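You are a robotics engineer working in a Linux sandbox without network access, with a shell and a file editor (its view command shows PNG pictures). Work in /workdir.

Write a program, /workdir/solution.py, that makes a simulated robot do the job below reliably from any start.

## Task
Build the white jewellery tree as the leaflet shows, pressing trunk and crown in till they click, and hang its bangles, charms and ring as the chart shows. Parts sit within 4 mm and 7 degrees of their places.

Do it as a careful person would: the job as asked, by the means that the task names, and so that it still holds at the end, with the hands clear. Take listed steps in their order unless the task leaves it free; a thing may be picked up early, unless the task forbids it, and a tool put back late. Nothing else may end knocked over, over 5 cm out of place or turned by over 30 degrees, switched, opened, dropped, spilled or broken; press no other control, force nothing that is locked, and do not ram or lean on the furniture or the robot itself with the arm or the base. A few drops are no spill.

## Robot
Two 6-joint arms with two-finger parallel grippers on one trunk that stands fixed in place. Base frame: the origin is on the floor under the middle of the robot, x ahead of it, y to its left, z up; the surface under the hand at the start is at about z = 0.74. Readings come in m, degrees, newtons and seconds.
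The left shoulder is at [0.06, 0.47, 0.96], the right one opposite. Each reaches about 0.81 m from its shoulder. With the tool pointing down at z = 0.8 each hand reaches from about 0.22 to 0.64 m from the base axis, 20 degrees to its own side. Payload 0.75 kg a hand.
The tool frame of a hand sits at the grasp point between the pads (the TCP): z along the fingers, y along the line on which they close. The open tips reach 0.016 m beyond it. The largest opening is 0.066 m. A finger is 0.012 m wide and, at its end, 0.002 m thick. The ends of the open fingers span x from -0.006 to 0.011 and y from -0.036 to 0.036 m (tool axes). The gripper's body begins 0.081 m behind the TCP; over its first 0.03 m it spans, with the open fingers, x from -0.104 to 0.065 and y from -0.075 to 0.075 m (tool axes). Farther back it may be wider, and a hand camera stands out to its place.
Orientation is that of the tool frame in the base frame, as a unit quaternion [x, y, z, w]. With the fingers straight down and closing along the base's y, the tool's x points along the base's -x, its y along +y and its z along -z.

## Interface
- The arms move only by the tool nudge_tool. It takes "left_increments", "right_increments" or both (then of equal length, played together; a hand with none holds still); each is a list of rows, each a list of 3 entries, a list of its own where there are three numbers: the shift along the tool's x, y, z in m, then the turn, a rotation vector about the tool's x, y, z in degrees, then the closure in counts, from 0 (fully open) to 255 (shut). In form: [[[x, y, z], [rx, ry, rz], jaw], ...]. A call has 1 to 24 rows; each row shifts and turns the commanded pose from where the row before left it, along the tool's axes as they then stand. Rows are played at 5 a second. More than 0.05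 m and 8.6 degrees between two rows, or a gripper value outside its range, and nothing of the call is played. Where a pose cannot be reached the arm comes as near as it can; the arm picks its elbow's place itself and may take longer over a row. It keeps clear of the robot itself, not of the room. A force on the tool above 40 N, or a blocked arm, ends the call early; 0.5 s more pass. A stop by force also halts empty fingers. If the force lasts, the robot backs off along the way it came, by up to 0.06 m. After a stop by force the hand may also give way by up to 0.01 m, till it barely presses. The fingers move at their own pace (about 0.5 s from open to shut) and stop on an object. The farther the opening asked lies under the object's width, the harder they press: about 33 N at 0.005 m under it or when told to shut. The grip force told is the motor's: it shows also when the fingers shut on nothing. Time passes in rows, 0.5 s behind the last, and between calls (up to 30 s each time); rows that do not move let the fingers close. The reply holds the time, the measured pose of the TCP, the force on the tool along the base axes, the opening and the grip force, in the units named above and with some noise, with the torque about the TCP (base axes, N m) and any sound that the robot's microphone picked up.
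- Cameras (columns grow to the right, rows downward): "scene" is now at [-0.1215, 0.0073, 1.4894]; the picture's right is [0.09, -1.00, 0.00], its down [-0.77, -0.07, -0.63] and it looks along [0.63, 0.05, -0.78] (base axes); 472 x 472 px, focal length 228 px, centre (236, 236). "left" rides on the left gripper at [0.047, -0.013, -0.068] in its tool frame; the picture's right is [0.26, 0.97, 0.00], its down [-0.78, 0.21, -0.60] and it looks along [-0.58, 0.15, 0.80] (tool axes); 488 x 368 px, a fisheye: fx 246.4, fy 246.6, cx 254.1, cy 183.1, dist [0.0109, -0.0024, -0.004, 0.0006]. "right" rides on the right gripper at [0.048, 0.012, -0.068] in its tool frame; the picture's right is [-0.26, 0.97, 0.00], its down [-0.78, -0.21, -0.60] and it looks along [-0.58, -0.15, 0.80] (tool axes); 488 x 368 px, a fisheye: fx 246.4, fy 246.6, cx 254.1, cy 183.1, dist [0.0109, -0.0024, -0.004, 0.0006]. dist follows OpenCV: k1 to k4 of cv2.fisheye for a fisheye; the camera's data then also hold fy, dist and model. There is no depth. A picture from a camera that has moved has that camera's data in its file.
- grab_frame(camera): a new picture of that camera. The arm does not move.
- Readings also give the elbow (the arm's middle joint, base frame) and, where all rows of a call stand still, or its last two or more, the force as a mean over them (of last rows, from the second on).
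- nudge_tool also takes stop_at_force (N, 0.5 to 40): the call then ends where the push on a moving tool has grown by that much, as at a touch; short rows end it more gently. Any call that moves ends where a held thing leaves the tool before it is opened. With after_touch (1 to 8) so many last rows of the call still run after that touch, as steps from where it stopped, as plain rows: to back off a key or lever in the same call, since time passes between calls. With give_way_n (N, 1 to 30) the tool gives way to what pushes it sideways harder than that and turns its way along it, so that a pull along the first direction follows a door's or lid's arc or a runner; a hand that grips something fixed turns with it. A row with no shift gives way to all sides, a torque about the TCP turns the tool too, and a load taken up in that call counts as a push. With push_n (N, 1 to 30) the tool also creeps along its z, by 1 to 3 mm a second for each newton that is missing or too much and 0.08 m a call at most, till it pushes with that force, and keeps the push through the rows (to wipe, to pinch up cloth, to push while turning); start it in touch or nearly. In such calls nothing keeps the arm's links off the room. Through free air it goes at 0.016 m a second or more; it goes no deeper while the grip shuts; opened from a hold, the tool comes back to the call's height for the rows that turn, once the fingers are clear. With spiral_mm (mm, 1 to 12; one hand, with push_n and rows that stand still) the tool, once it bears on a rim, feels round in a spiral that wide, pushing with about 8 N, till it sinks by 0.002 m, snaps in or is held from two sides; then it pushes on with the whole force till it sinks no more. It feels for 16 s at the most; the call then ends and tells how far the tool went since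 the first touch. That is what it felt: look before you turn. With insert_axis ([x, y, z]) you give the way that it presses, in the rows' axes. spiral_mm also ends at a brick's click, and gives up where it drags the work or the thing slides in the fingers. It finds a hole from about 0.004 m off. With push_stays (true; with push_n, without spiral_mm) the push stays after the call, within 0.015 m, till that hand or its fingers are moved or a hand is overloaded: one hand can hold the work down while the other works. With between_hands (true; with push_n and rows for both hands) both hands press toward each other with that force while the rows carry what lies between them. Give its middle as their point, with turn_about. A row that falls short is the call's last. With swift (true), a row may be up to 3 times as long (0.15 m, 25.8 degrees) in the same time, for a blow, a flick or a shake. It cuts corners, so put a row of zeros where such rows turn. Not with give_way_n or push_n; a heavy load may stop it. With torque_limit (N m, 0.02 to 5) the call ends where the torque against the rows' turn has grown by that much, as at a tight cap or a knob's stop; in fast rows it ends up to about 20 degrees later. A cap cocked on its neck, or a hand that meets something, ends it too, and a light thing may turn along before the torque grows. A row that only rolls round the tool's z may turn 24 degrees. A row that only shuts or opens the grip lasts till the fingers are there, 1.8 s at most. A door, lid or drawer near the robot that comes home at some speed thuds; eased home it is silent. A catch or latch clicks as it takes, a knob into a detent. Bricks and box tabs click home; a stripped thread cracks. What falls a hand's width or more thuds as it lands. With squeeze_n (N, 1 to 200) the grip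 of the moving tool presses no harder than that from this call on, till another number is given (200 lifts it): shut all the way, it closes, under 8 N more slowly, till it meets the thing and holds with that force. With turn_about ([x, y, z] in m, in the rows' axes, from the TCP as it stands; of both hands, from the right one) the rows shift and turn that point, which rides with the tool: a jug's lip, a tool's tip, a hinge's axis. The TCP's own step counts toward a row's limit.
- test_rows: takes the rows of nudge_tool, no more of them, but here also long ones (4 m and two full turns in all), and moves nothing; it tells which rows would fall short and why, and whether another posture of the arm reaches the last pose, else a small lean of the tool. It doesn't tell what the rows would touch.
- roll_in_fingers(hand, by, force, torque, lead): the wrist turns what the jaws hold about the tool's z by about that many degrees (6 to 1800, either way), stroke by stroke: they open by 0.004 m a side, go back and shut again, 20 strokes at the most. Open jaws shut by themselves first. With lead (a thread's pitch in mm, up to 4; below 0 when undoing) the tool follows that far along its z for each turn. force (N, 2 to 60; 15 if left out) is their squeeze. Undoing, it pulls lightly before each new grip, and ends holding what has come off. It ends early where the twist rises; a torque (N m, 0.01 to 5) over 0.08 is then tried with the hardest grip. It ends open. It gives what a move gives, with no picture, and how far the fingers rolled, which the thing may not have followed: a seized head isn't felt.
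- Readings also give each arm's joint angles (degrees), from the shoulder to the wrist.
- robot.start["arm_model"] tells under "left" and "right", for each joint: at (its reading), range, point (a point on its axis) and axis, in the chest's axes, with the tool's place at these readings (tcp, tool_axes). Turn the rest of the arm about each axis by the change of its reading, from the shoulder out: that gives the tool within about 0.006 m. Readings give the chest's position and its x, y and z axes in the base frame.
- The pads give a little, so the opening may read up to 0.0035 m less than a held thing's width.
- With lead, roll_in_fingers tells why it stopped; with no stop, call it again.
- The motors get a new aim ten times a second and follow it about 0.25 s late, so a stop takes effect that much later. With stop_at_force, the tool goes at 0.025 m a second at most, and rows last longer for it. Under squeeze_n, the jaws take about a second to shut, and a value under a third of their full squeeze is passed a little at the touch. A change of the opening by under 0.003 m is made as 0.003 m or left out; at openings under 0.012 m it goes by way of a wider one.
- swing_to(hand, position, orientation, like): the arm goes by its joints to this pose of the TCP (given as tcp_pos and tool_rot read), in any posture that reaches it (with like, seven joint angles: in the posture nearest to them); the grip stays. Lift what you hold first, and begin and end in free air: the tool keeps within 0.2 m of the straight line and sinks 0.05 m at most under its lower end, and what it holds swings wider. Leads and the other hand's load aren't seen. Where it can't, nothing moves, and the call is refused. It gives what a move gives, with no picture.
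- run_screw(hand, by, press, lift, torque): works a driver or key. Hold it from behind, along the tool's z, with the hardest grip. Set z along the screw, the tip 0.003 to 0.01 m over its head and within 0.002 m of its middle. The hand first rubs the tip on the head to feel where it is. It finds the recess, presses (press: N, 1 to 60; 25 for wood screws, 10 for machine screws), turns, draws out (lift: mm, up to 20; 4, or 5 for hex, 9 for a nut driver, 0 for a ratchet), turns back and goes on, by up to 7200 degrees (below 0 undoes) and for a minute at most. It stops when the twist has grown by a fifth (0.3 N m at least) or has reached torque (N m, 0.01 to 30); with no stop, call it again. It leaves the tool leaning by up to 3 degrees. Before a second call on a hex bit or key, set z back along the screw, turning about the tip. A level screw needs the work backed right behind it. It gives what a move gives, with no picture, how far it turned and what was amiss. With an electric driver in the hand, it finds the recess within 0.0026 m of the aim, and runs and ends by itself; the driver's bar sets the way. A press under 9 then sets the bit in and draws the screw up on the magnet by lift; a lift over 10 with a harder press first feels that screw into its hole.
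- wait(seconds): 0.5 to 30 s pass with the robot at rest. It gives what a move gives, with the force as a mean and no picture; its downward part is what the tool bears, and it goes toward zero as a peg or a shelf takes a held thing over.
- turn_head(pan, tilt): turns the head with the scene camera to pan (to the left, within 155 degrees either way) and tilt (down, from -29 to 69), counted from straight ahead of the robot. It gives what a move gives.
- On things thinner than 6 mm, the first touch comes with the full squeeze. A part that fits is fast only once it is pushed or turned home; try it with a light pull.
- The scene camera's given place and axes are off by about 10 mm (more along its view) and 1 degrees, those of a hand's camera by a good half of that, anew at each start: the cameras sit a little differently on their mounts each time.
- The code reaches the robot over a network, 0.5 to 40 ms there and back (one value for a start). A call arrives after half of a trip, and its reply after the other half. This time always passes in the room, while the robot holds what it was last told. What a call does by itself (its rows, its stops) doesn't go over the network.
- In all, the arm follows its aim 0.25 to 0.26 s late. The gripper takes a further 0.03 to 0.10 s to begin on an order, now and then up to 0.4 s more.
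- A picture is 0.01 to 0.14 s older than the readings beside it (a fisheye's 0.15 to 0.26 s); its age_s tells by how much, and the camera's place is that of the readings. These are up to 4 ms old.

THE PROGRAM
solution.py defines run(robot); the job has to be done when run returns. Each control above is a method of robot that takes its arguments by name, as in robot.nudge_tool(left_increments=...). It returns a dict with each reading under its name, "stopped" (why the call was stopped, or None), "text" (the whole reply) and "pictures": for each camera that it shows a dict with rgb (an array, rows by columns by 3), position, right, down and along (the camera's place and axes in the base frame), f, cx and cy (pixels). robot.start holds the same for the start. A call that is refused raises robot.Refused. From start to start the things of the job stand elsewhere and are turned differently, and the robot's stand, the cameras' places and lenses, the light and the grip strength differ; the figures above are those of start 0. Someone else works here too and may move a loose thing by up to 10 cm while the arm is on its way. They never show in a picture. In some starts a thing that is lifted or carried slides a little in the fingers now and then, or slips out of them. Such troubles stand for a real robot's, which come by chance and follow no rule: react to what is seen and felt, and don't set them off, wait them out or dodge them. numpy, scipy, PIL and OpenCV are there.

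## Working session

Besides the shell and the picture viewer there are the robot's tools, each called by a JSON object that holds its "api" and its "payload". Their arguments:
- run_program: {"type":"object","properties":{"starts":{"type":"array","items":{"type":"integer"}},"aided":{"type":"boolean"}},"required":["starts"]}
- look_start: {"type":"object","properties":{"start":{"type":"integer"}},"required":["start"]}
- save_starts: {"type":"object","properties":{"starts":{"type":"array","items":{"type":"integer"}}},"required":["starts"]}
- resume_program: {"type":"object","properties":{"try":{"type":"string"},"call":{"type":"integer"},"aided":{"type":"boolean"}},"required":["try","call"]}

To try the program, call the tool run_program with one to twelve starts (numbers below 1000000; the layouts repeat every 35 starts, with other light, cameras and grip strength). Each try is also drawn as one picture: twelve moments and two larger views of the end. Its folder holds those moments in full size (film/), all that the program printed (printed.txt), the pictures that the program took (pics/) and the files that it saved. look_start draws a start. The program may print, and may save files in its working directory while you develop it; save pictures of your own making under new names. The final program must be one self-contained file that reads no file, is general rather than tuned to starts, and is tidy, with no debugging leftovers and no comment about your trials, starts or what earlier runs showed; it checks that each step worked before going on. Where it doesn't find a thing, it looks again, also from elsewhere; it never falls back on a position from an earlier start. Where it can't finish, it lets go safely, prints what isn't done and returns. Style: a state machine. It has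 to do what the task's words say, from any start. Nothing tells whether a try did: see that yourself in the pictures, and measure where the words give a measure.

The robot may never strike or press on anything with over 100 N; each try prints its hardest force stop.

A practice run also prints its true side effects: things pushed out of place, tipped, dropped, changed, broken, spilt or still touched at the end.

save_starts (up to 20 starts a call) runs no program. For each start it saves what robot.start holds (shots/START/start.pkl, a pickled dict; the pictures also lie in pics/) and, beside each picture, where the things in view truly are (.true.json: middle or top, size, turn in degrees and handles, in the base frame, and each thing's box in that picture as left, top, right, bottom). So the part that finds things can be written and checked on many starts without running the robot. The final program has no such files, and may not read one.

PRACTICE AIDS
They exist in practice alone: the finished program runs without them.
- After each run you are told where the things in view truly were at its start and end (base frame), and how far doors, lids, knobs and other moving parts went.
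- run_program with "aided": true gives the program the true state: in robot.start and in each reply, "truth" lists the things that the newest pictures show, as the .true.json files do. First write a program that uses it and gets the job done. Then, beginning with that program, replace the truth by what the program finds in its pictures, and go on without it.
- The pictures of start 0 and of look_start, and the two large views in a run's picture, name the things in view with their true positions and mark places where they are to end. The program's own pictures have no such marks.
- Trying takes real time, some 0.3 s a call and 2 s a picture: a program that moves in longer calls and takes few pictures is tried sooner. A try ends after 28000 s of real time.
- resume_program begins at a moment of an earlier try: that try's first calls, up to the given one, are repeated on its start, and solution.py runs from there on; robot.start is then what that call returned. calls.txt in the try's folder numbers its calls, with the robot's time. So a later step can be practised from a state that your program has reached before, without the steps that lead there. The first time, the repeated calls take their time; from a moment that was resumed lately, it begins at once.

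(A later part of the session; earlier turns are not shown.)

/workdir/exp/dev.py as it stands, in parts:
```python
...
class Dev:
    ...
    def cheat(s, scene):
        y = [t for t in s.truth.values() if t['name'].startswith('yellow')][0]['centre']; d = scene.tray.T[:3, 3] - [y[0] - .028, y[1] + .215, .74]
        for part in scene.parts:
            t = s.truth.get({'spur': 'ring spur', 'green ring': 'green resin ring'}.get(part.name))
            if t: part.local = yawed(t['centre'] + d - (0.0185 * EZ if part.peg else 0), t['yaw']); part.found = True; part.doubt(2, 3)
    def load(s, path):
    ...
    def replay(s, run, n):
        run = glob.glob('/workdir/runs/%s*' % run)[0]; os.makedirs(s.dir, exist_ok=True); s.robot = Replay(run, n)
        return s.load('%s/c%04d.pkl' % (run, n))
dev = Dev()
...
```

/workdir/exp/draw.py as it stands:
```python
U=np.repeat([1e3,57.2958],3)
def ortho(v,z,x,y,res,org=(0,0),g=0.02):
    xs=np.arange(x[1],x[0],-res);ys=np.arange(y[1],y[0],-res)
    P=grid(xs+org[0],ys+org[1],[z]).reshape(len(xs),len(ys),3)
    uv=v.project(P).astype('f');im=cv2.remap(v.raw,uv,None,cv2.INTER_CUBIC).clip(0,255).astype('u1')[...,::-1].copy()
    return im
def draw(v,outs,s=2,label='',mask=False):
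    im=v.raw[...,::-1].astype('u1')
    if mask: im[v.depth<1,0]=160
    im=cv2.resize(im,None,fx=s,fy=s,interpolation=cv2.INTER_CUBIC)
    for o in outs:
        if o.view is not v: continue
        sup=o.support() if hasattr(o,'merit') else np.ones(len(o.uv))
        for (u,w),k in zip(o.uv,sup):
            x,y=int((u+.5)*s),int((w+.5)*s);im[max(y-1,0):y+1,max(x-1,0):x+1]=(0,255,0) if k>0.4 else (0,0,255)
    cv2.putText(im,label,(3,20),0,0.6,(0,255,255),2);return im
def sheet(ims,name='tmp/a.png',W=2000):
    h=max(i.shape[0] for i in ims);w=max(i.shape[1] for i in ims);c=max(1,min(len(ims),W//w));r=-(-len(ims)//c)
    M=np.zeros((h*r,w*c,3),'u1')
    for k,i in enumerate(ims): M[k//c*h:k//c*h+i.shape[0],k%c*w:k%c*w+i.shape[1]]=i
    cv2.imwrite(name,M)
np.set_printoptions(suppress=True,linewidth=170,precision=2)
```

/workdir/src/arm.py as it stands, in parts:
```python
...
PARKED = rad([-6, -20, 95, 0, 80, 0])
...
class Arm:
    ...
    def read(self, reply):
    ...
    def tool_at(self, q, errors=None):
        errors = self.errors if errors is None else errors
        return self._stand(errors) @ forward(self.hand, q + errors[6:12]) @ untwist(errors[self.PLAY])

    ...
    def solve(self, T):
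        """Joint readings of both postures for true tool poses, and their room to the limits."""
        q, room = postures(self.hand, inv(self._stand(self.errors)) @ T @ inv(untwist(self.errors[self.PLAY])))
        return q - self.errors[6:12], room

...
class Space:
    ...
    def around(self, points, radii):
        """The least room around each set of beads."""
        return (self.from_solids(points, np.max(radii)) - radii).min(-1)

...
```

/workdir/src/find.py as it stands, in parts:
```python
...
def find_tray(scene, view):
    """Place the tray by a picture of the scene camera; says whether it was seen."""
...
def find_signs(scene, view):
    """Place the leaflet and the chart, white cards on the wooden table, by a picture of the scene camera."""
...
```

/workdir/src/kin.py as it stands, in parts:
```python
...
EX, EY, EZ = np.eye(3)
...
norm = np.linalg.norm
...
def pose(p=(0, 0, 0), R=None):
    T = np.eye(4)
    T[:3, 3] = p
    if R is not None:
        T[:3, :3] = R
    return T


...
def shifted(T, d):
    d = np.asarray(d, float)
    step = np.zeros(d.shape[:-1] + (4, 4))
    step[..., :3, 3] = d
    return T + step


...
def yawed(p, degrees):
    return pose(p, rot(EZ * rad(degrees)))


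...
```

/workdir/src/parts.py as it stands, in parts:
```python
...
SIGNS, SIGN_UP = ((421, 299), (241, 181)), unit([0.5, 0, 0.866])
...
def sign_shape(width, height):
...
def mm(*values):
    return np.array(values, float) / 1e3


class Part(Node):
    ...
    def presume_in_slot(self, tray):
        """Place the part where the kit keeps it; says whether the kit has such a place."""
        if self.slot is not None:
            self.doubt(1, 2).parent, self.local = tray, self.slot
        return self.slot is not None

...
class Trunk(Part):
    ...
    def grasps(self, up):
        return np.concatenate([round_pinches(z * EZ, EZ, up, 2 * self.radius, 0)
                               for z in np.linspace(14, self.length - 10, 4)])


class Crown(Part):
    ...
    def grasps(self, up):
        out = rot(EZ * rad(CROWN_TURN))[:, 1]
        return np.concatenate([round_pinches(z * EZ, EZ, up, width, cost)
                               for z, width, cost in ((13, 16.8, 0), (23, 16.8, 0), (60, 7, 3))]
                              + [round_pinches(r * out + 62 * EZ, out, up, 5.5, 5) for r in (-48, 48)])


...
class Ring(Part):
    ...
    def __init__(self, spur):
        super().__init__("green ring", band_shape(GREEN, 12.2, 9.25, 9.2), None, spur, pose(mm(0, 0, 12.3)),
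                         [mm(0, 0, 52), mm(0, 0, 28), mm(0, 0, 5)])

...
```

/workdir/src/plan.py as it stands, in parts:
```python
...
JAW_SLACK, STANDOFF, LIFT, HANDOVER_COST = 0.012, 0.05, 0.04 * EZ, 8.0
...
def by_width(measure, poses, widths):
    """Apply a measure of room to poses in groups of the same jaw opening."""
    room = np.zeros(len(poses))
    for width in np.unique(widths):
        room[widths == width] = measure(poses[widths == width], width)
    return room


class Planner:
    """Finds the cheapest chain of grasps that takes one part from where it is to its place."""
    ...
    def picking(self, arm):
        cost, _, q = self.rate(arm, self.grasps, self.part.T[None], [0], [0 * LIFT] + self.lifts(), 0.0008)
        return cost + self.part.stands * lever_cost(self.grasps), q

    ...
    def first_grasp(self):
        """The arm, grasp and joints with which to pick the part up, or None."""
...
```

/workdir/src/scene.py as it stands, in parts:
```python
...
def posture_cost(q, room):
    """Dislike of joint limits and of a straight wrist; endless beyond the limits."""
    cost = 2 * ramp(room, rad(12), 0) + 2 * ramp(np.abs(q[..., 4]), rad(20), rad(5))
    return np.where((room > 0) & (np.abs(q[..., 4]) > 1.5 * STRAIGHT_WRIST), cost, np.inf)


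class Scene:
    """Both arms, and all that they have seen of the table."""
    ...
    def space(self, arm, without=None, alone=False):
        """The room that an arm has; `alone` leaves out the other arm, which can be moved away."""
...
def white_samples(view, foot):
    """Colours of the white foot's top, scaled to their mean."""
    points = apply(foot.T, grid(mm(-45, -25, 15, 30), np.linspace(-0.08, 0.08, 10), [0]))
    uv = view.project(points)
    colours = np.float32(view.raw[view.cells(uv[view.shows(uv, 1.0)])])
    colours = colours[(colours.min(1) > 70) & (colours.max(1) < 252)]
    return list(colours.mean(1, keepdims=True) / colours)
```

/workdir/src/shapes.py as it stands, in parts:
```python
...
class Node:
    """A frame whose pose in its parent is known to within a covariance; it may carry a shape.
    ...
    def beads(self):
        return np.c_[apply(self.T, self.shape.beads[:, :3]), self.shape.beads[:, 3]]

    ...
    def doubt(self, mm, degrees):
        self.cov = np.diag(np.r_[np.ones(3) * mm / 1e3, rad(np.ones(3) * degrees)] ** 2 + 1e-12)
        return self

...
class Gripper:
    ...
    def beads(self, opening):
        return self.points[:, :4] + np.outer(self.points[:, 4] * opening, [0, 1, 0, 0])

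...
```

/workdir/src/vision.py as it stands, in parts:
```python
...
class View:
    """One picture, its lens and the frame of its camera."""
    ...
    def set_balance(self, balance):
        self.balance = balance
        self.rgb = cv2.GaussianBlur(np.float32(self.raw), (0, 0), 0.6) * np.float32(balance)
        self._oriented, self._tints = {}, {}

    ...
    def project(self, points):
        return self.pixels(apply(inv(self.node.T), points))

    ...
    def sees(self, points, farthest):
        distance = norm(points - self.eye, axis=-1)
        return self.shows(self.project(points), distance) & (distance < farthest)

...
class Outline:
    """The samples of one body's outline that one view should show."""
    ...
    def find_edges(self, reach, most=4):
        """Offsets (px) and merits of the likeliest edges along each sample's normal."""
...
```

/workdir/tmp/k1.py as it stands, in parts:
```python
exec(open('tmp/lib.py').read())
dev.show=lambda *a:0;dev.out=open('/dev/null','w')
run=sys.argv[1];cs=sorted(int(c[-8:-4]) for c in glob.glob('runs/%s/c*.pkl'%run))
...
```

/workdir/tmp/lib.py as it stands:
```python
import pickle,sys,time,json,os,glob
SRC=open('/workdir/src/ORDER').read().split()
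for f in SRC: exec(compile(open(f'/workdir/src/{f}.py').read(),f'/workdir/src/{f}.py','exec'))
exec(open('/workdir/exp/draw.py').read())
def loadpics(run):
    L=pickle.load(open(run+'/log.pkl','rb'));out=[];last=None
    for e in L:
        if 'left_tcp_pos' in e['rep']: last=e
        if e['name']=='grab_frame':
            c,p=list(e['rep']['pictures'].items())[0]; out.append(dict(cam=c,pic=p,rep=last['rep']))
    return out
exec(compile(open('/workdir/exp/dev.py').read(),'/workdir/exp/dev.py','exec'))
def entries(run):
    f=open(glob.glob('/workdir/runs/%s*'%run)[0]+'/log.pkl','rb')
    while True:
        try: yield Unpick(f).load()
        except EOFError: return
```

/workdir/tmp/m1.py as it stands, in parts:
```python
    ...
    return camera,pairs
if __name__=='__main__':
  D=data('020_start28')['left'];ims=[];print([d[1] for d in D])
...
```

```bash
cd /workdir && cat > tmp/lay.py <<'E'
# layout(n) -> Scene in the true frame with spur/ring at true places; others in slots
exec(open('/workdir/tmp/lib.py').read())
dev.out=open('/dev/null','w'); dev.show=lambda *a,**k:None
class Fake:
    class Refused(Exception): pass
def truths(n):
    T={}
    for m in (n,n+35,n+70):
        for f in glob.glob('/workdir/shots/%d/pics/*.true.json'%m):
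            d=json.load(open(f)); d=d if isinstance(d,list) else d.get('things')
            for t in d: T.setdefault(t['name'],t)
    return T
def layout(n):
    r=Fake(); r.start=pickle.load(open('/workdir/shots/%d/start.pkl'%n,'rb')); sc=Scene(r)
    v=View(r.start['pictures']['scene'],None,(1,1,1)); find_tray(sc,v)
    v.set_balance(np.median(white_samples(v, sc.foot) + [np.ones(3)], 0)); find_signs(sc,v)
    T=truths(n); y=T['yellow resin bangle']['centre']; d=np.array([y[0]-.028,y[1]+.215,.74])-sc.tray.T[:3,3]
    sc.tray.local=shifted(sc.tray.local,d)
    for s in sc.signs: s.local=shifted(s.local,d)
    for p in sc.parts:
        p.found=p.presume_in_slot(sc.tray)
        t=T.get({'spur':'ring spur','green ring':'green resin ring'}.get(p.name))
        if t: p.parent=None;p.local=yawed(np.array(t['centre'])-(0.0185*EZ if p.peg else 0),t['yaw']);p.found=True;p.doubt(2,3)
        elif p.name in('spur','green ring'): p.found=False
    for a in sc.arms: a.q=PARKED.copy();a.tool.local=a.tool_at(a.q)
    return sc
def put(p): p.parent=p.support;p.local=p.seat;p.placed=p.found=True
E
cat > tmp/f35.py <<'E'
exec(open('/workdir/tmp/lay.py').read())
for n in map(int,sys.argv[1:]):
    sc=layout(n);out={10:'',11:''}
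    for stage in (0,4,10):
        for p in sc.parts[:stage]: put(p)
        for k in out:
            p=sc.parts[k]
            if not p.found: continue
            sp=sc.parts[10];keep=sp.parent,sp.local,sp.found
            if k==11: put(sp)
            t=time.time();P=Planner(sc,p);c=P.first_grasp()
            out[k]+=' %s/%d,%d'%('%s%.0f%s'%(c[0].hand[0],dev.cost[0],'>'*dev.cost[1]) if c else 'NONE',*[np.isfinite(P.picking(a)[0]).sum() for a in sc.arms])
            sp.parent,sp.local,sp.found=keep
    print(n,(sc.tray.T[:2,3]*1e3).round(),'signs',*[((s.T-sc.tray.T)[:2,3]*1e3).round() for s in sc.signs],*['| %s %s'%(((sc.parts[k].T-sc.tray.T)[:3,3]*1e3).round(),out[k]) for k in out],flush=True)
E
export OMP_NUM_THREADS=1 OPENBLAS_NUM_THREADS=1; (timeout 560 python3 tmp/f35.py $(seq 0 2 34) > tmp/f35a.txt 2>&1 &) ; timeout 560 python3 tmp/f35.py $(seq 1 2 33) > tmp/f35b.txt 2>&1; sleep 10; cat tmp/f35a.txt tmp/f35b.txt | sort -n | sed 's/\. / /g; s/\.\]/]/g; s/  */ /g'
```

```text
0 [405 50] signs [ 206 -313] [222 317] | [-49 -64 23] l2/290,301 r2/339,436 r2/255,263 | [ 48 -168 16] r4/0,39 r5/1,33 r15>/0,4
1 [455 0] signs [ 230 -334] [230 316] | [225 61 12] NONE/3,0 l9/2,0 NONE/0,0 | [-157 -303 16] r4/0,62 r5/0,165 r5/0,162
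2 [505 0] signs [198 366] [ 230 -434] | [144 -73 23] r3/0,55 r4/0,23 NONE/0,0 | [ 5 -130 16] r5/0,23 r5/0,53 r6/0,4
3 [505 50] signs [278 190] [198 590] | [201 59 12] NONE/1,0 NONE/0,0 NONE/0,0 | [-129 -396 5] r6/0,157 r6/0,169 r6/0,169
4 [505 50] signs [262 447] [ 198 -403] | [151 -56 23] NONE/0,0 NONE/0,0 NONE/0,0 | [ 28 -164 16] r6/0,16 r6/0,24 r6/0,1
5 [505 50] signs [270 383] [ 358 -457] | [128 95 23] l2/173,0 l2/76,0 l4/9,0 | [ 104 -179 16] NONE/0,0 NONE/0,0 NONE/0,0
6 [455 50] signs [198 211] [ 198 -399] | [-50 164 23] l2/419,0 l2/750,0 l2/492,0 | [ -84 -417 5] r5/0,173 r5/0,174 r6/0,174
7 [505 0] signs [198 402] [ 302 -428] | [-55 -70 23] r3/24,181 r1/211,548 r2/204,352 | [-183 -76 5] r5/32,72 l5/61,143 l5/61,134
8 [555 50] signs [214 420] [ 198 -410] | [ 85 150 23] l2/204,0 l2/223,0 l3/48,0 | [-189 -205 5] r7/6,80 r7/7,197 r7/7,197
9 [455 0] signs [214 261] [ 190 -339] | [159 95 12] l9/12,0 l9/4,0 NONE/1,0 | [-120 -457 5] r4/0,182 r5/0,184 r5/0,184
10 [455 0] signs [222 365] [ 214 -315] | [ 130 -107 23] r2/0,218 r2/0,134 NONE/0,0 | [ 42 -155 16] r4/0,55 r5/0,60 r6/0,8
11 [505 0] signs [198 402] [ 206 -328] | [-60 99 23] l3/158,0 l2/665,142 l2/392,142 | [ 209 -296 5] NONE/0,0 NONE/0,0 NONE/0,0
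12 [ 405 -100] signs [ 198 -334] [198 236] | [135 99 23] r2/158,173 l3/111,0 NONE/20,0 | [-405 100 -740] 
13 [505 -50] signs [214 436] [ 206 -424] | [125 160 26] | [127 -99 16] r6/0,7 NONE/0,0 NONE/0,0
14 [455 0] signs [ 262 -340] [214 310] | [155 50 23] l2/115,0 l2/32,0 NONE/0,0 | [ 58 -165 16] r4/0,34 r5/0,28 r6/0,4
15 [555 -50] signs [238 421] [ 230 -439] | [-190 145 12] r2/486,193 r2/716,259 r2/768,259 | [-189 -282 5] r5/0,98 r6/0,199 r6/0,199
16 [455 0] signs [238 234] [ 198 -366] | [ -2 151 23] l2/450,2 l2/619,13 l2/245,4 | [-187 -110 5] r4/16,48 l5/38,129 l5/38,119
17 [455 0] signs [222 392] [ 230 -448] | [175 301 12] l2/133,0 l3/133,0 l2/344,0 | [ 3 -399 5] r4/0,149 r5/0,149 r5/0,149
18 [505 50] signs [246 428] [ 278 -472] | [-192 165 12] l2/428,22 l2/731,22 l1/779,22 | [-101 -54 16] NONE/0,0 l5/46,41 l5/43,41
19 [505 -50] signs [246 412] [ 222 -428] | [169 271 12] l6/24,0 l9/24,0 l2/151,0 | [-192 -306 5] r4/0,86 r5/0,171 r5/0,171
20 [455 0] signs [214 413] [ 222 -417] | [167 101 12] l2/113,0 l2/76,0 l3/12,0 | [-185 -103 5] r4/16,51 l5/32,108 l5/32,98
21 [505 -50] signs [190 376] [ 230 -394] | [ 27 162 23] l3/280,0 l2/384,6 l2/184,0 | [-505 50 -740] 
22 [505 50] signs [214 374] [ 262 -246] | [ 187 -131 12] NONE/0,0 NONE/0,0 NONE/0,0 | [-158 -320 16] r6/0,120 r5/0,201 r5/0,201
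23 [455 0] signs [198 421] [ 246 -219] | [136 -79 23] r2/0,154 r3/0,65 NONE/0,0 | [ -83 -429 5] r4/0,183 r5/0,183 r5/0,183
24 [ 505 -100] signs [ 270 -284] [286 486] | [ 23 153 23] r3/189,35 r2/266,53 l5/121,0 | [-62 -78 16] r4/0,29 r5/0,155 r5/0,101
25 [505 50] signs [206 389] [ 222 -431] | [ 23 176 23] l2/457,0 l2/520,0 l2/266,0 | [-151 -346 16] r6/0,132 r5/0,203 r5/0,203
26 [505 50] signs [190 402] [190 -68] | [ 48 -169 23] r4/0,160 r2/0,220 r3/0,76 | [-155 -265 16] r6/0,52 r5/0,193 r5/0,190
27 [455 50] signs [206 394] [ 230 -446] | [192 47 12] l3/68,0 l3/33,0 NONE/0,0 | [-455 -50 -740] 
28 [505 -50] signs [ 222 -321] [246 379] | [149 122 23] l4/52,0 l5/53,0 l5/14,0 | [ 128 -173 16] r6/0,5 r6/0,3 NONE/0,0
29 [455 0] signs [262 403] [190 3] | [185 96 12] l6/19,0 l7/9,0 NONE/0,0 | [-117 -440 5] r4/0,169 r5/0,173 r5/0,173
30 [505 -50] signs [222 389] [ 246 -431] | [166 -49 12] r4/0,35 r6/0,8 NONE/0,0 | [ 134 -425 5] r4/0,97 r5/0,97 r5/0,97
31 [455 0] signs [206 378] [ 286 -442] | [-158 260 23] l2/415,0 l2/501,0 l2/814,0 | [-186 -100 5] r4/14,45 l5/43,115 l5/43,105
32 [455 0] signs [ 222 -327] [222 333] | [211 -81 12] r4/0,30 r4/0,28 NONE/0,0 | [-131 -406 5] r4/0,154 r5/0,167 r5/0,167
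33 [505 50] signs [174 413] [ 238 -407] | [155 146 23] l2/160,0 l2/142,0 l2/84,0 | [ -57 -443 5] r6/0,191 r6/0,193 r6/0,193
34 [ 455 -100] signs [206 380] [ 222 -430] | [150 57 23] r3/5,119 NONE/0,0 NONE/0,0 | [-190 -81 5] r4/0,36 r5/5,126 r5/5,119
```

```bash
cd /workdir && python3 -c "
import cv2,numpy as np
ims=[]
for n in (1,3,22,11,4,5):
    im=cv2.imread(f'shots/{n}/pics/000_scene.png')[120:290,110:400]
    im=cv2.resize(im,None,fx=2.6,fy=2.6,interpolation=cv2.INTER_CUBIC);cv2.putText(im,str(n),(10,30),0,1,(0,255,255),2);ims.append(im)
cv2.imwrite('tmp/a.png',np.vstack([np.hstack(ims[i:i+2]) for i in (0,2,4)]))"; sed -n 95,204p src/kin.py
```

```text
    return T + step


def backed(T, distance):
    """Tool poses drawn back along their fingers."""
    return shifted(T, -distance * T[..., :3, 2])


def twist(T):
    return np.r_[T[:3, 3], rotvec(T)]


def untwist(v):
    return pose(v[:3], rot(v[3:6]))


def yawed(p, degrees):
    return pose(p, rot(EZ * rad(degrees)))


def frame(z, x_hint):
    """Axes with the given z, and x as near to the hint as can be."""
    z = unit(z)
    y = unit(np.cross(z, x_hint))
    return np.column_stack([np.cross(y, z), y, z])


def gap(A, B):
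    """Distance (m) and angle (degrees) between two poses."""
    return norm(A[:3, 3] - B[:3, 3]), deg(norm(rotvec(A[:3, :3].T @ B[:3, :3])))


def blend(A, B, s):
    return pose(A[:3, 3] + s * (B[:3, 3] - A[:3, 3]),
                A[:3, :3] @ rot(s * rotvec(A[:3, :3].T @ B[:3, :3])))


# -------------------------------------------------------------- kinematics

HANDS = ("left", "right")
SIDE = {"left": -1.0, "right": 1.0}
SHOULDER = {"left": np.array([0.06, 0.47, 0.96]), "right": np.array([0.06, -0.47, 0.96])}
UPPER, UPPER_LEAN = math.hypot(0.05955, 0.3), math.atan2(0.05955, 0.3)
FOREARM, HAND_LENGTH = 0.3, 0.1998
JOINT_LOW = rad([-60, -95, 26, -172, -100, -172])
JOINT_HIGH = rad([100, 67, 172, 172, 120, 172])


def axis_turns(axis, a):
    c, s = np.cos(a), np.sin(a)
    i, j = (axis + 1) % 3, (axis + 2) % 3
    R = np.zeros(np.shape(a) + (3, 3))
    R[..., axis, axis] = 1
    R[..., i, i] = R[..., j, j] = c
    R[..., j, i], R[..., i, j] = s, -s
    return R


def chain(hand, q):
    """Elbow, wrist, forearm axes and tool pose for one or many sets of joint angles."""
    q, s = np.asarray(q, float), SIDE[hand]
    upper = axis_turns(2, s * q[..., 0]) @ axis_turns(1, q[..., 1])
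    elbow = SHOULDER[hand] + upper @ np.array([0.05955, 0, 0.3])
    fore = upper @ axis_turns(1, q[..., 2]) @ axis_turns(2, s * q[..., 3])
    wrist = elbow + FOREARM * fore[..., 2]
    R = fore @ axis_turns(1, q[..., 4]) @ axis_turns(2, s * q[..., 5])
    T = np.zeros(q.shape[:-1] + (4, 4))
    T[..., :3, :3], T[..., :3, 3], T[..., 3, 3] = R, wrist + HAND_LENGTH * R[..., 2], 1
    return elbow, wrist, fore, T


def forward(hand, q):
    return chain(hand, q)[3]


def postures(hand, T):
    """Both elbow-up joint solutions of tool poses, and how far each is from a limit (rad)."""
    s = SIDE[hand]
    w = T[..., :3, 3] - HAND_LENGTH * T[..., :3, 2] - SHOULDER[hand]
    c = (dot(w, w) - UPPER ** 2 - FOREARM ** 2) / (2 * UPPER * FOREARM)
    bend = np.arccos(np.clip(c, -1, 1))
    lean = (np.arctan2(np.hypot(w[..., 0], w[..., 1]), w[..., 2])
            - np.arctan2(FOREARM * np.sin(bend), UPPER + FOREARM * c))
    heading = np.arctan2(w[..., 1], w[..., 0])
    M = np.swapaxes(axis_turns(2, heading) @ axis_turns(1, lean + bend), -1, -2) @ T[..., :3, :3]
    q = np.stack([np.stack([s * heading, lean - UPPER_LEAN, bend + UPPER_LEAN,
                            s * np.arctan2(k * M[..., 1, 2], k * M[..., 0, 2]),
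                            k * np.arccos(np.clip(M[..., 2, 2], -1, 1)),
                            s * np.arctan2(k * M[..., 2, 1], -k * M[..., 2, 0])], -1) for k in (1, -1)], -2)
    return q, np.minimum(q - JOINT_LOW, JOINT_HIGH - q).min(-1)


def jacobian(hand, q):
    """Tool speed (linear, angular; base axes) for each joint's speed."""
    elbow, wrist, fore, T = chain(hand, q)
    s = SIDE[hand]
    level = axis_turns(2, s * q[0])[:, 1]
    axes = np.array([s * EZ, level, level, s * fore[:, 2], fore[:, 1], s * T[:3, 2]])
    points = np.array([SHOULDER[hand], SHOULDER[hand], elbow, wrist, wrist, wrist])
    return np.hstack([np.cross(axes, T[:3, 3] - points), axes]).T


def read_joints(hand, reply):
    """The joint angles that best agree with all the rounded readings of one reply."""
    told = rad(np.array(reply[hand + "_joint angles"], float)[[0, 1, 3, 4, 5, 6]])
    T, J = forward(hand, told), jacobian(hand, told)
    turn = rotvec(Rotation.from_quat(reply[hand + "_tool_rot"]).as_matrix() @ T[:3, :3].T)
    A = np.vstack([J[:3] / 1e-4, J[3:] / 8e-4, np.eye(6) / 5e-4])
    b = np.r_[(reply[hand + "_tcp_pos"] - T[:3, 3]) / 1e-4, turn / 8e-4, np.zeros(6)]
    return told + np.linalg.lstsq(A, b, rcond=None)[0]
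```

View /workdir/tmp/a.png

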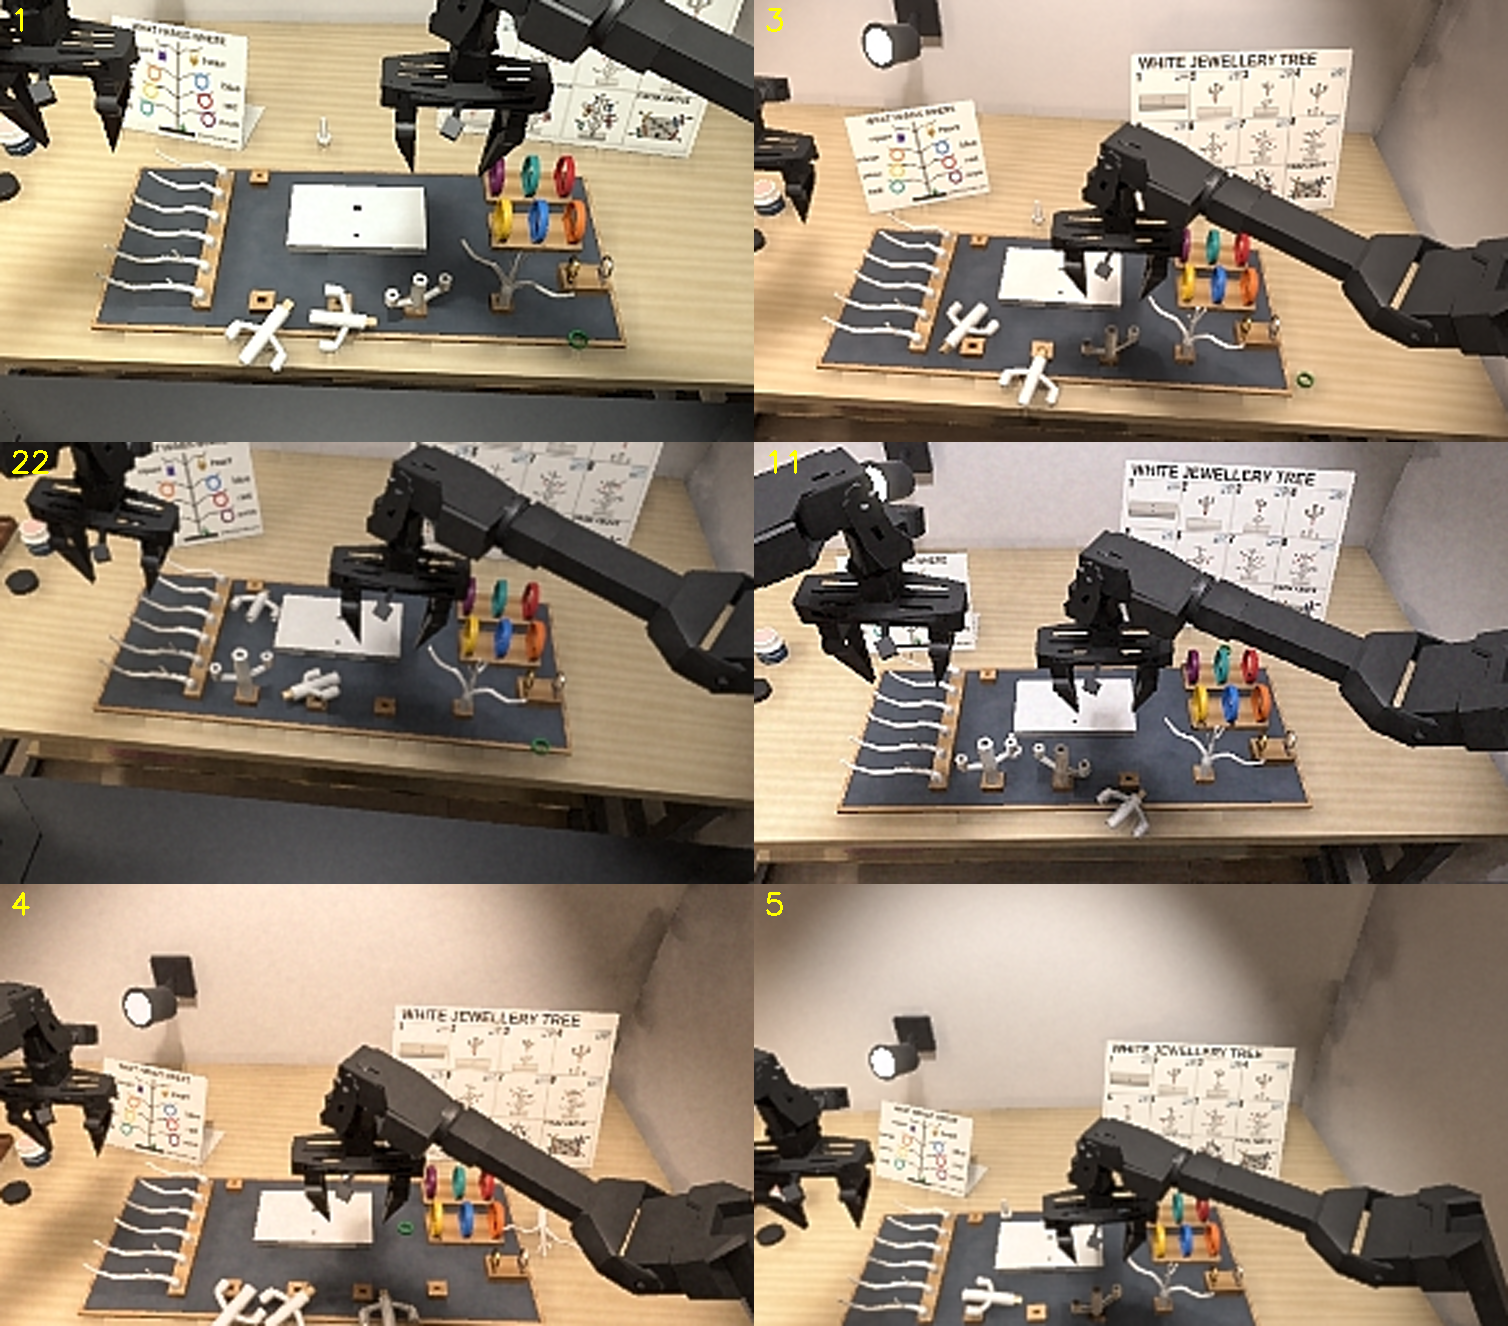

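```bash
cd /workdir
grep -h "sign \|locate camera.*True" runs/019_start*/out.txt runs/020*/out.txt | grep " sign " | cut -c1-100; grep -h " tray " runs/019_start*/out.txt runs/020*/out.txt | cut -c1-70
python3 - <<'E'
exec(open('/workdir/tmp/lay.py').read())
import collections
print(collections.Counter(k for n in range(35) for k in truths(n)))
r=pickle.load(open('shots/0/start.pkl','rb'))
print([j['range'] for j in r['arm_model']['left']['joints']] if 'joints' in r['arm_model']['left'] else str(r['arm_model']['left'])[:900])
E
```

```text
   5    9.3 sign 0.7490364 [ 685.53 -340.    740.      0.      0.      0.  ]
   5    9.3 sign 0.7856338 [701.53 320.   740.     0.     0.     0.  ]
   5    9.7 sign 0.62685275 [ 766.68 -320.    740.      0.      0.     12.  ]
   5    9.7 sign 0.6464369 [726.68 390.   740.     0.     0.    -4.  ]
   5    9.7 sign 0.7254593 [ 751.54 -420.    740.      0.      0.      0.  ]
   5    9.7 sign 0.88065624 [735.54 200.   740.     0.     0.     4.  ]
   5    9.3 sign 0.76001865 [ 683.74 -310.    740.      0.      0.     -4.  ]
   5    9.3 sign 0.9101531 [675.74 350.   740.     0.     0.    16.  ]
   5    9.7 sign 0.7733273 [ 708.47 -370.    740.      0.      0.     -4.  ]
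   5    9.7 sign 0.8113268 [732.47 330.   740.     0.     0.   -24.  ]
   5    9.7 sign 0.73553777 [ 731.5 -310.   740.     0.     0.     0. ]
   5    9.7 sign 0.7954545 [763.5 410.  740.    0.    0.  -12. ]
   5    9.4 sign 0.66144234 [ 785.24 -320.    740.      0.      0.     16.  ]
   5    9.4 sign 0.6721073 [713.24 330.   740.     0.     0.     0.  ]
   5    9.9 sign 0.7845312 [ 797.09 -260.    740.      0.      0.     -4.  ]
   5    9.9 sign 0.8485238 [789.09 390.   740.     0.     0.     4.  ]
   5    9.3 sign 0.70280296 [ 751.63 -410.    744.      0.      0.     -4.  ]
   5    9.3 sign 0.92725754 [735.63 210.   744.     0.     0.     0.  ]
   5    8.9 sign 0.7931051 [ 708.34 -370.    744.      0.      0.     -4.  ]
   5    8.9 sign 0.8016724 [724.34 330.   744.     0.     0.   -24.  ]
   5    9.3 tray [463.53  -2.04 740.  ]
   5    9.7 tray [504.68  52.19 740.  ]
   5    9.7 tray [ 489.54 -115.63  740.  ]
   5    9.3 tray [437.74  45.97 740.  ]
   5    9.7 tray [478.47 -49.22 740.  ]
   5    9.7 tray [501.5   43.45 740.  ]
   5    9.4 tray [507.24   7.71 740.  ]
   5    9.9 tray [567.09  49.58 740.  ]
   5    9.3 tray [ 489.63 -115.63  740.  ]
   5    8.9 tray [478.34 -49.23 740.  ]
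Counter({'long bough': 35, 'purple resin bangle': 35, 'teal resin bangle': 35, 'medium bough': 35, 'red resin bangle': 35, 'yellow resin bangle': 35, 'short bough': 35, 'blue resin bangle': 35, 'orange resin bangle': 35, 'heart hoop charm': 34, 'ring spur': 34, 'square hoop charm': 32, 'green resin ring': 32, 'long trunk piece': 7, 'medium trunk piece': 1})
{'at': [29.75, -1.0, 0.0, 101.5, -0.05, 80.01, 29.72], 'range': [[-175.0, 175.0], [-104.0, 70.0], [0.0, 0.0], [2.0, 178.0], [-175.0, 175.0], [-105.0, 126.0], [-175.0, 175.0]], 'point': [[0.06, 0.47, -0.048], [0.06, 0.47, 0.0], [0.06, 0.47, 0.0], [0.1072, 0.443, 0.301], [0.2779, 0.3455, 0.2645], [0.3633, 0.2967, 0.2463], [0.3625, 0.2972, 0.1416]], 'axis': [[0.0, 0.0, -1.0], [0.4962, 0.8682, 0.0], [0.0, 0.0, 0.0], [0.4962, 0.8682, 0.0], [-0.8537, 0.4878, 0.1823], [0.4963, 0.8682, 0.0008], [0.0074, -0.0051, 1.0]], 'slides': [False, False, False, False, False, False, False], 'tcp': [0.3619, 0.2977, 0.0466], 'tool_axes': [[-1.0, -0.0002, 0.0066], [-0.0002, 1.0, 0.0052], [-0.0066, 0.0051, -1.0]]}
```

```bash
cd /workdir && python3 - <<'E'
s=open('tmp/lay.py').read()
s=s.replace("""    v=View(r.start['pictures']['scene'],None,(1,1,1)); find_tray(sc,v)
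    v.set_balance(np.median(white_samples(v, sc.foot) + [np.ones(3)], 0)); find_signs(sc,v)
""","")
s=s.replace("    for s in sc.signs: s.local=shifted(s.local,d)\n","    sc.signs=[Node(sc.tray.T@pose(mm(*p,0)),sign_shape(*s)) for p,s in zip(((265,-345),(245,330)),SIGNS)]\n")
open('tmp/lay.py','w').write(s)
E
cat > tmp/p2.py <<'E'
exec(open('/workdir/tmp/lay.py').read())
def why(sc,p):
    P=Planner(sc,p);s=''
    for a in sc.arms:
        tools=p.T@P.grasps['T'];q,room=a.solve(tools)
        if not (room>0).any(): continue
        c=posture_cost(q,room);ok=np.isfinite(c).any(1);sp=sc.space(a,p,alone=True)
        qq=q[np.arange(len(q)),c.argmin(1)][ok];r=by_width(sp.room,qq,P.grasps['width'][ok]+JAW_SLACK) if ok.any() else np.zeros(1)
        pk=P.picking(a)[0]
        s+=' %s n%d reach %d bent %d free %d (best %.1f) pick %d %.1f'%(a.hand[0],len(q),(room>0).any(1).sum(),ok.sum(),(r>.0008).sum(),r.max()*1e3,np.isfinite(pk).sum(),pk.min())
    return s
if __name__=='__main__' and len(sys.argv)>1:
  for arg in sys.argv[1:]:
    n,k,stage=map(int,arg.split(':'));sc=layout(n)
    for p in sc.parts[:stage]:
        if p is not sc.parts[k]: put(p)
    print(arg,why(sc,sc.parts[k]),flush=True)
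E
export OMP_NUM_THREADS=1 OPENBLAS_NUM_THREADS=1
A="1:10:0 3:10:0 4:10:0 22:10:0 9:10:0 34:10:1 34:10:3 5:11:0 11:11:0 13:11:0 28:11:0 5:11:20 11:11:20 28:11:20 13:11:20"
python3 tmp/p2.py $A; sed -i 's/JOINT_HIGH = rad(\[100, 67,/JOINT_HIGH = rad([100, 69.5,/' src/kin.py; echo; python3 tmp/p2.py $A
```

```text
1:10:0  l n3204 reach 17 bent 7 free 3 (best 9.1) pick 3 3.7
3:10:0  l n3204 reach 25 bent 13 free 1 (best 1.1) pick 1 6.5
4:10:0  r n3204 reach 2 bent 0 free 0 (best 0.0) pick 0 inf
22:10:0  r n3204 reach 20 bent 10 free 0 (best 0.4) pick 0 inf
9:10:0  l n3204 reach 365 bent 363 free 116 (best 30.0) pick 110 0.6
34:10:1  l n3204 reach 18 bent 8 free 0 (best -4.4) pick 0 inf r n3204 reach 289 bent 289 free 1 (best 1.2) pick 1 5.4
34:10:3  l n3204 reach 18 bent 8 free 0 (best -4.4) pick 0 inf r n3204 reach 289 bent 289 free 0 (best -13.3) pick 0 inf
5:11:0  r n3408 reach 370 bent 358 free 0 (best -3.0) pick 0 inf
11:11:0  r n3408 reach 170 bent 169 free 0 (best -2.7) pick 0 inf
13:11:0  r n3408 reach 299 bent 289 free 7 (best 2.7) pick 7 3.4
28:11:0  r n3408 reach 515 bent 499 free 5 (best 2.7) pick 5 3.2
5:11:20  r n3408 reach 370 bent 358 free 9 (best 2.7) pick 8 2.8
11:11:20  r n3408 reach 170 bent 169 free 13 (best 2.7) pick 13 3.8
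28:11:20  r n3408 reach 515 bent 499 free 18 (best 3.7) pick 18 2.4
13:11:20  r n3408 reach 299 bent 289 free 0 (best -5.4) pick 0 inf

1:10:0  l n3204 reach 49 bent 35 free 9 (best 18.7) pick 7 2.7
3:10:0  l n3204 reach 61 bent 47 free 9 (best 28.8) pick 9 2.6
4:10:0  l n3204 reach 4 bent 2 free 1 (best 12.1) pick 0 inf r n3204 reach 27 bent 19 free 6 (best 12.1) pick 4 3.4
22:10:0  r n3204 reach 53 bent 39 free 0 (best 0.4) pick 0 inf
9:10:0  l n3204 reach 414 bent 412 free 125 (best 30.0) pick 119 0.6
34:10:1  l n3204 reach 53 bent 39 free 5 (best 18.2) pick 5 2.5 r n3204 reach 349 bent 349 free 5 (best 8.1) pick 3 3.1
34:10:3  l n3204 reach 53 bent 39 free 5 (best 18.2) pick 5 2.5 r n3204 reach 349 bent 349 free 0 (best -13.3) pick 0 inf
5:11:0  r n3408 reach 459 bent 447 free 0 (best -3.0) pick 0 inf
11:11:0  r n3408 reach 215 bent 214 free 0 (best -2.0) pick 0 inf
13:11:0  r n3408 reach 383 bent 373 free 7 (best 2.7) pick 7 3.1
28:11:0  r n3408 reach 584 bent 568 free 6 (best 2.7) pick 6 2.8
5:11:20  r n3408 reach 459 bent 447 free 12 (best 2.7) pick 10 2.8
11:11:20  r n3408 reach 215 bent 214 free 19 (best 2.7) pick 19 3.4
28:11:20  r n3408 reach 584 bent 568 free 18 (best 3.7) pick 18 2.4
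13:11:20  r n3408 reach 383 bent 373 free 0 (best -5.4) pick 0 inf
```

```bash
cd /workdir; cat tmp/t2.py; sed -n 1,94p src/kin.py | grep -E "^def |^[A-Za-z_]+ =|^import|^from"
```

```text
exec(open('tmp/lib.py').read())
dev.show=lambda *a:0;ims=[];VV=[]
for s in sys.argv[1:]:
    job=dev.replay('019_start'+s,999);sc=job.scene;views=job.views
    dev.out=open('tmp/h%s.txt'%s,'w');t=time.time()
    for p in sc.parts: p.found=False
    for g,size in zip(sc.signs,SIGNS): g.shape=sign_shape(*size);g.local[2,3]=.744;refit(sc,views,g.doubt([20,12,0],[0,0,7]))
    dev.volumes=[]
    for p in sc.parts:
        if p.slot is not None:
            p.parent,p.local=sc.tray,p.slot;p.doubt(1,2);p.found=refit(sc,views,p);
    print(s,' '.join('%.2f'%p.found for p in sc.parts),'t %.1f'%(time.time()-t))
    hunt(sc,views,sc.tray.T[:3,3]+WORKTOP)
    print('t %.1f'%(time.time()-t),[p.name for p in sc.parts if not p.found])
    VV+=[cv2.resize(np.dstack([np.uint8(255*v.T[::-1,::-1])]*3),None,fx=2,fy=2) for v in dev.volumes[:1]]
    for p in sc.parts[:4]+sc.parts[10:12]:
        v=max(views,key=lambda v:v.sees(p.beads[:,:3],.6).mean()**3/norm(p.middle-v.eye))
        o=Outline(v,p,[p]);im=draw(v,[o.find_edges(3)] if len(o.uv) else [],3)
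        im=cv2.getRectSubPix(im,(330,300),tuple(3*v.project(p.middle)));cv2.putText(im,'%s %s %d'%(s,p.name,p.found>0),(3,20),0,.6,(0,255,255),2);ims.append(im)
sheet(ims);sheet(VV,'tmp/b.png')
import enum
import itertools
import math
import cv2
import numpy as np
from scipy import ndimage
from scipy.spatial import ConvexHull, cKDTree
from scipy.spatial.transform import Rotation
norm = np.linalg.norm
random = np.random.default_rng(1)
def unit(v):
def cross(a, b):
def dot(a, b):
def grid(*axes):
def ramp(x, zero, one):
def spread_out(points, most, spacing=0.0):
def rot(v):
def rotvec(R):
def pose(p=(0, 0, 0), R=None):
def random_poses(count, low=0.0, high=0.0):
def inv(T):
def apply(T, points):
def apply_each(poses, points):
def shifted(T, d):
```

```bash
cd /workdir && export OMP_NUM_THREADS=1 OPENBLAS_NUM_THREADS=1 && sed -i "s|^    VV+=|    pickle.dump({p.name:inv(sc.tray.T)@p.T for p in sc.parts if p.found and p.parent is None}\|{'signs':[inv(sc.tray.T)@g.T for g in sc.signs]},open('tmp/poses%s.pkl'%s,'wb'))\n    VV+=|" tmp/t2.py && (python3 tmp/t2.py 27 18 4 8 > tmp/o1.txt 2>&1 &) ; python3 tmp/t2.py 7 17 24 28 | cut -c1-60; sleep 15; cut -c1-60 tmp/o1.txt
python3 - <<'E'
s=open('/workdir/tmp/lay.py').read()
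s=s.replace("    for a in sc.arms: a.q=PARKED","""    if os.path.exists('/workdir/tmp/poses%d.pkl'%n):
        D=pickle.load(open('/workdir/tmp/poses%d.pkl'%n,'rb'))
        for g,T in zip(sc.signs,D['signs']): g.local=sc.tray.T@T
        for p in sc.parts:
            if p.name in D: p.parent=None;p.local=sc.tray.T@D[p.name];p.found=True;p.doubt(2,3)
    for a in sc.arms: a.q=PARKED""")
open('/workdir/tmp/lay.py','w').write(s)
E
cat > tmp/p3.py <<'E'
exec(open('/workdir/tmp/lay.py').read())
for n in map(int,sys.argv[1:]):
    sc=layout(n);s=''
    for p in sc.parts[:4]:
        t=time.time();P=Planner(sc,p);c=P.first_grasp();sp=sc.space(sc.arms[0],p,alone=True);b=p.beads
        lift=min(sp.around(b[None,:,:3]+h*EZ,b[:,3])[0] for h in (.01,.02,.03,.04))
        s+=' | %s %s %s/%d,%d lift %.0f'%(((p.middle-sc.tray.T[:3,3])*1e3).round().astype(int),'%.2f'%p.T[2,2],'%s%.0f%s'%(c[0].hand[0],dev.cost[0],'>'*dev.cost[1]) if c else 'NONE',*[np.isfinite(P.picking(a)[0]).sum() for a in sc.arms],lift*1e3)
        put(p)
    print(n,s,flush=True)
E
(python3 tmp/p3.py 27 18 4 8 > tmp/o1.txt 2>&1 &) ; python3 tmp/p3.py 7 17 24 28; sleep 20; cat tmp/o1.txt
```

```text
7 0.00 0.00 0.72 0.00 0.69 0.66 0.76 0.76 0.80 0.65 0.00 0.0
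t 23.3 []
17 0.00 0.00 0.00 0.00 0.72 0.72 0.78 0.76 0.69 0.68 0.00 0.
t 24.4 []
24 0.70 0.00 0.82 0.76 0.70 0.67 0.63 0.62 0.74 0.67 0.00 0.
t 17.0 []
28 0.00 0.00 0.00 0.00 0.74 0.72 0.78 0.82 0.79 0.75 0.00 0.
t 23.8 []
27 0.00 0.00 0.81 0.61 0.74 0.71 0.75 0.78 0.80 0.80 0.00 0.
t 17.2 []
18 0.00 0.00 0.00 0.64 0.73 0.72 0.77 0.76 0.76 0.78 0.00 0.
t 24.6 ['purple bangle']
4 0.00 0.00 0.00 0.00 0.77 0.74 0.75 0.78 0.79 0.79 0.00 0.0
t 29.1 []
8 0.00 0.00 0.00 0.00 0.76 0.78 0.85 0.83 0.84 0.83 0.00 0.0
t 21.3 []
7  | [158 238  25] -0.27 NONE/0,0 lift -2 | [-156   13   26] 0.44 l4/28,9 lift 2 | [-115  -85   47] 1.00 r2/175,538 lift -6 | [-166 -223   23] -0.26 r5/3,285 lift 7
17  | [-29 161  38] 0.01 l9/102,22 lift 4 | [-166   93   20] -0.23 l3/6,2 lift 7 | [171  69  15] 0.12 NONE/0,0 lift 3 | [-132 -154   22] 0.05 r6/23,92 lift 9
24  | [-115  130   73] 1.00 r3/298,265 lift -6 | [-190   17   10] 0.01 r7/1,2 lift 1 | [-115  -85   47] 1.00 r2/55,493 lift -6 | [-105 -205   91] 1.00 r4/0,321 lift -6
28  | [-60 157  27] -0.10 l12>/56,10 lift 5 | [-184   -8   16] 0.21 r4/39,25 lift 7 | [-107 -422    9] 0.01 r3/0,23 lift 10 | [  85 -414   12] 0.04 r5/0,40 lift 3
27  | [-152  111   23] -0.10 l14>/10,0 lift -2 | [-101   60   26] 0.14 l2/29,1 lift 3 | [-115  -85   47] 1.00 l2/301,353 lift -6 | [-105 -205   91] 1.00 r6/60,257 lift -6
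18  | [-68  50  30] -0.18 l7/70,10 lift -2 | [-188  286   14] 0.22 l4/16,0 lift 8 | [-152   31   22] 0.07 NONE/0,0 lift 3 | [-105 -205   91] 1.00 l4/67,288 lift -6
4  | [-154  118   24] 0.24 l8/11,0 lift 2 | [-151   31   27] -0.31 l5/7,9 lift 5 | [-144 -123   21] 0.00 r2/24,56 lift 4 | [  19 -408   14] 0.09 r18>/0,57 lift 6
8  | [ -5 170  31] 0.19 l13>/26,0 lift 3 | [-174   66   15] 0.12 l3/32,31 lift 4 | [-70 -51  21] 0.01 r9/2,3 lift 8 | [ -40 -446   12] 0.05 r16>/0,114 lift 10
```

```bash
cd /workdir && export OMP_NUM_THREADS=1 OPENBLAS_NUM_THREADS=1 && python3 tmp/p2.py 7:0:0 17:2:0 17:2:1 17:2:2 18:2:2 24:1:1 8:2:2 && cat > tmp/p4.py <<'E'
exec(open('/workdir/tmp/lay.py').read())
ims=[]
for n,k in [(7,0),(17,2),(18,2),(24,1),(8,2),(27,0)]:
    job=dev.replay('019_start%d'%n,999);sc=job.scene;p=sc.parts[k];p.parent=None;p.local=sc.tray.T@pickle.load(open('tmp/poses%d.pkl'%n,'rb'))[p.name]
    for v in sorted(job.views,key=lambda v:-v.sees(p.beads[:,:3],.6).mean()**3/norm(p.middle-v.eye))[:2]:
        o=Outline(v,p,[p]);im=draw(v,[o.find_edges(3)] if len(o.uv) else [],2)
        im=cv2.getRectSubPix(im,(330,300),tuple(2*v.project(p.middle)));cv2.putText(im,'%s %s'%(n,p.name),(3,20),0,.6,(0,255,255),2);ims.append(im)
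cv2.imwrite('tmp/a.png',np.vstack([np.hstack(ims[i:i+4]) for i in (0,4,8)]))
E
python3 tmp/p4.py
```

```text
7:0:0  l n1708 reach 266 bent 262 free 0 (best -6.2) pick 0 inf
17:2:0  l n1160 reach 184 bent 180 free 0 (best 0.8) pick 0 inf
17:2:1  l n1160 reach 184 bent 180 free 0 (best 0.8) pick 0 inf
17:2:2  l n1160 reach 184 bent 180 free 0 (best 0.8) pick 0 inf
18:2:2  l n1342 reach 331 bent 331 free 0 (best -0.0) pick 0 inf r n1342 reach 293 bent 291 free 0 (best -0.0) pick 0 inf
24:1:1  l n1244 reach 189 bent 183 free 1 (best 1.9) pick 1 3.0 r n1244 reach 398 bent 398 free 2 (best 3.4) pick 2 2.1
8:2:2  l n1140 reach 96 bent 96 free 2 (best 3.6) pick 2 2.8 r n1140 reach 88 bent 88 free 3 (best 3.6) pick 3 4.0
```

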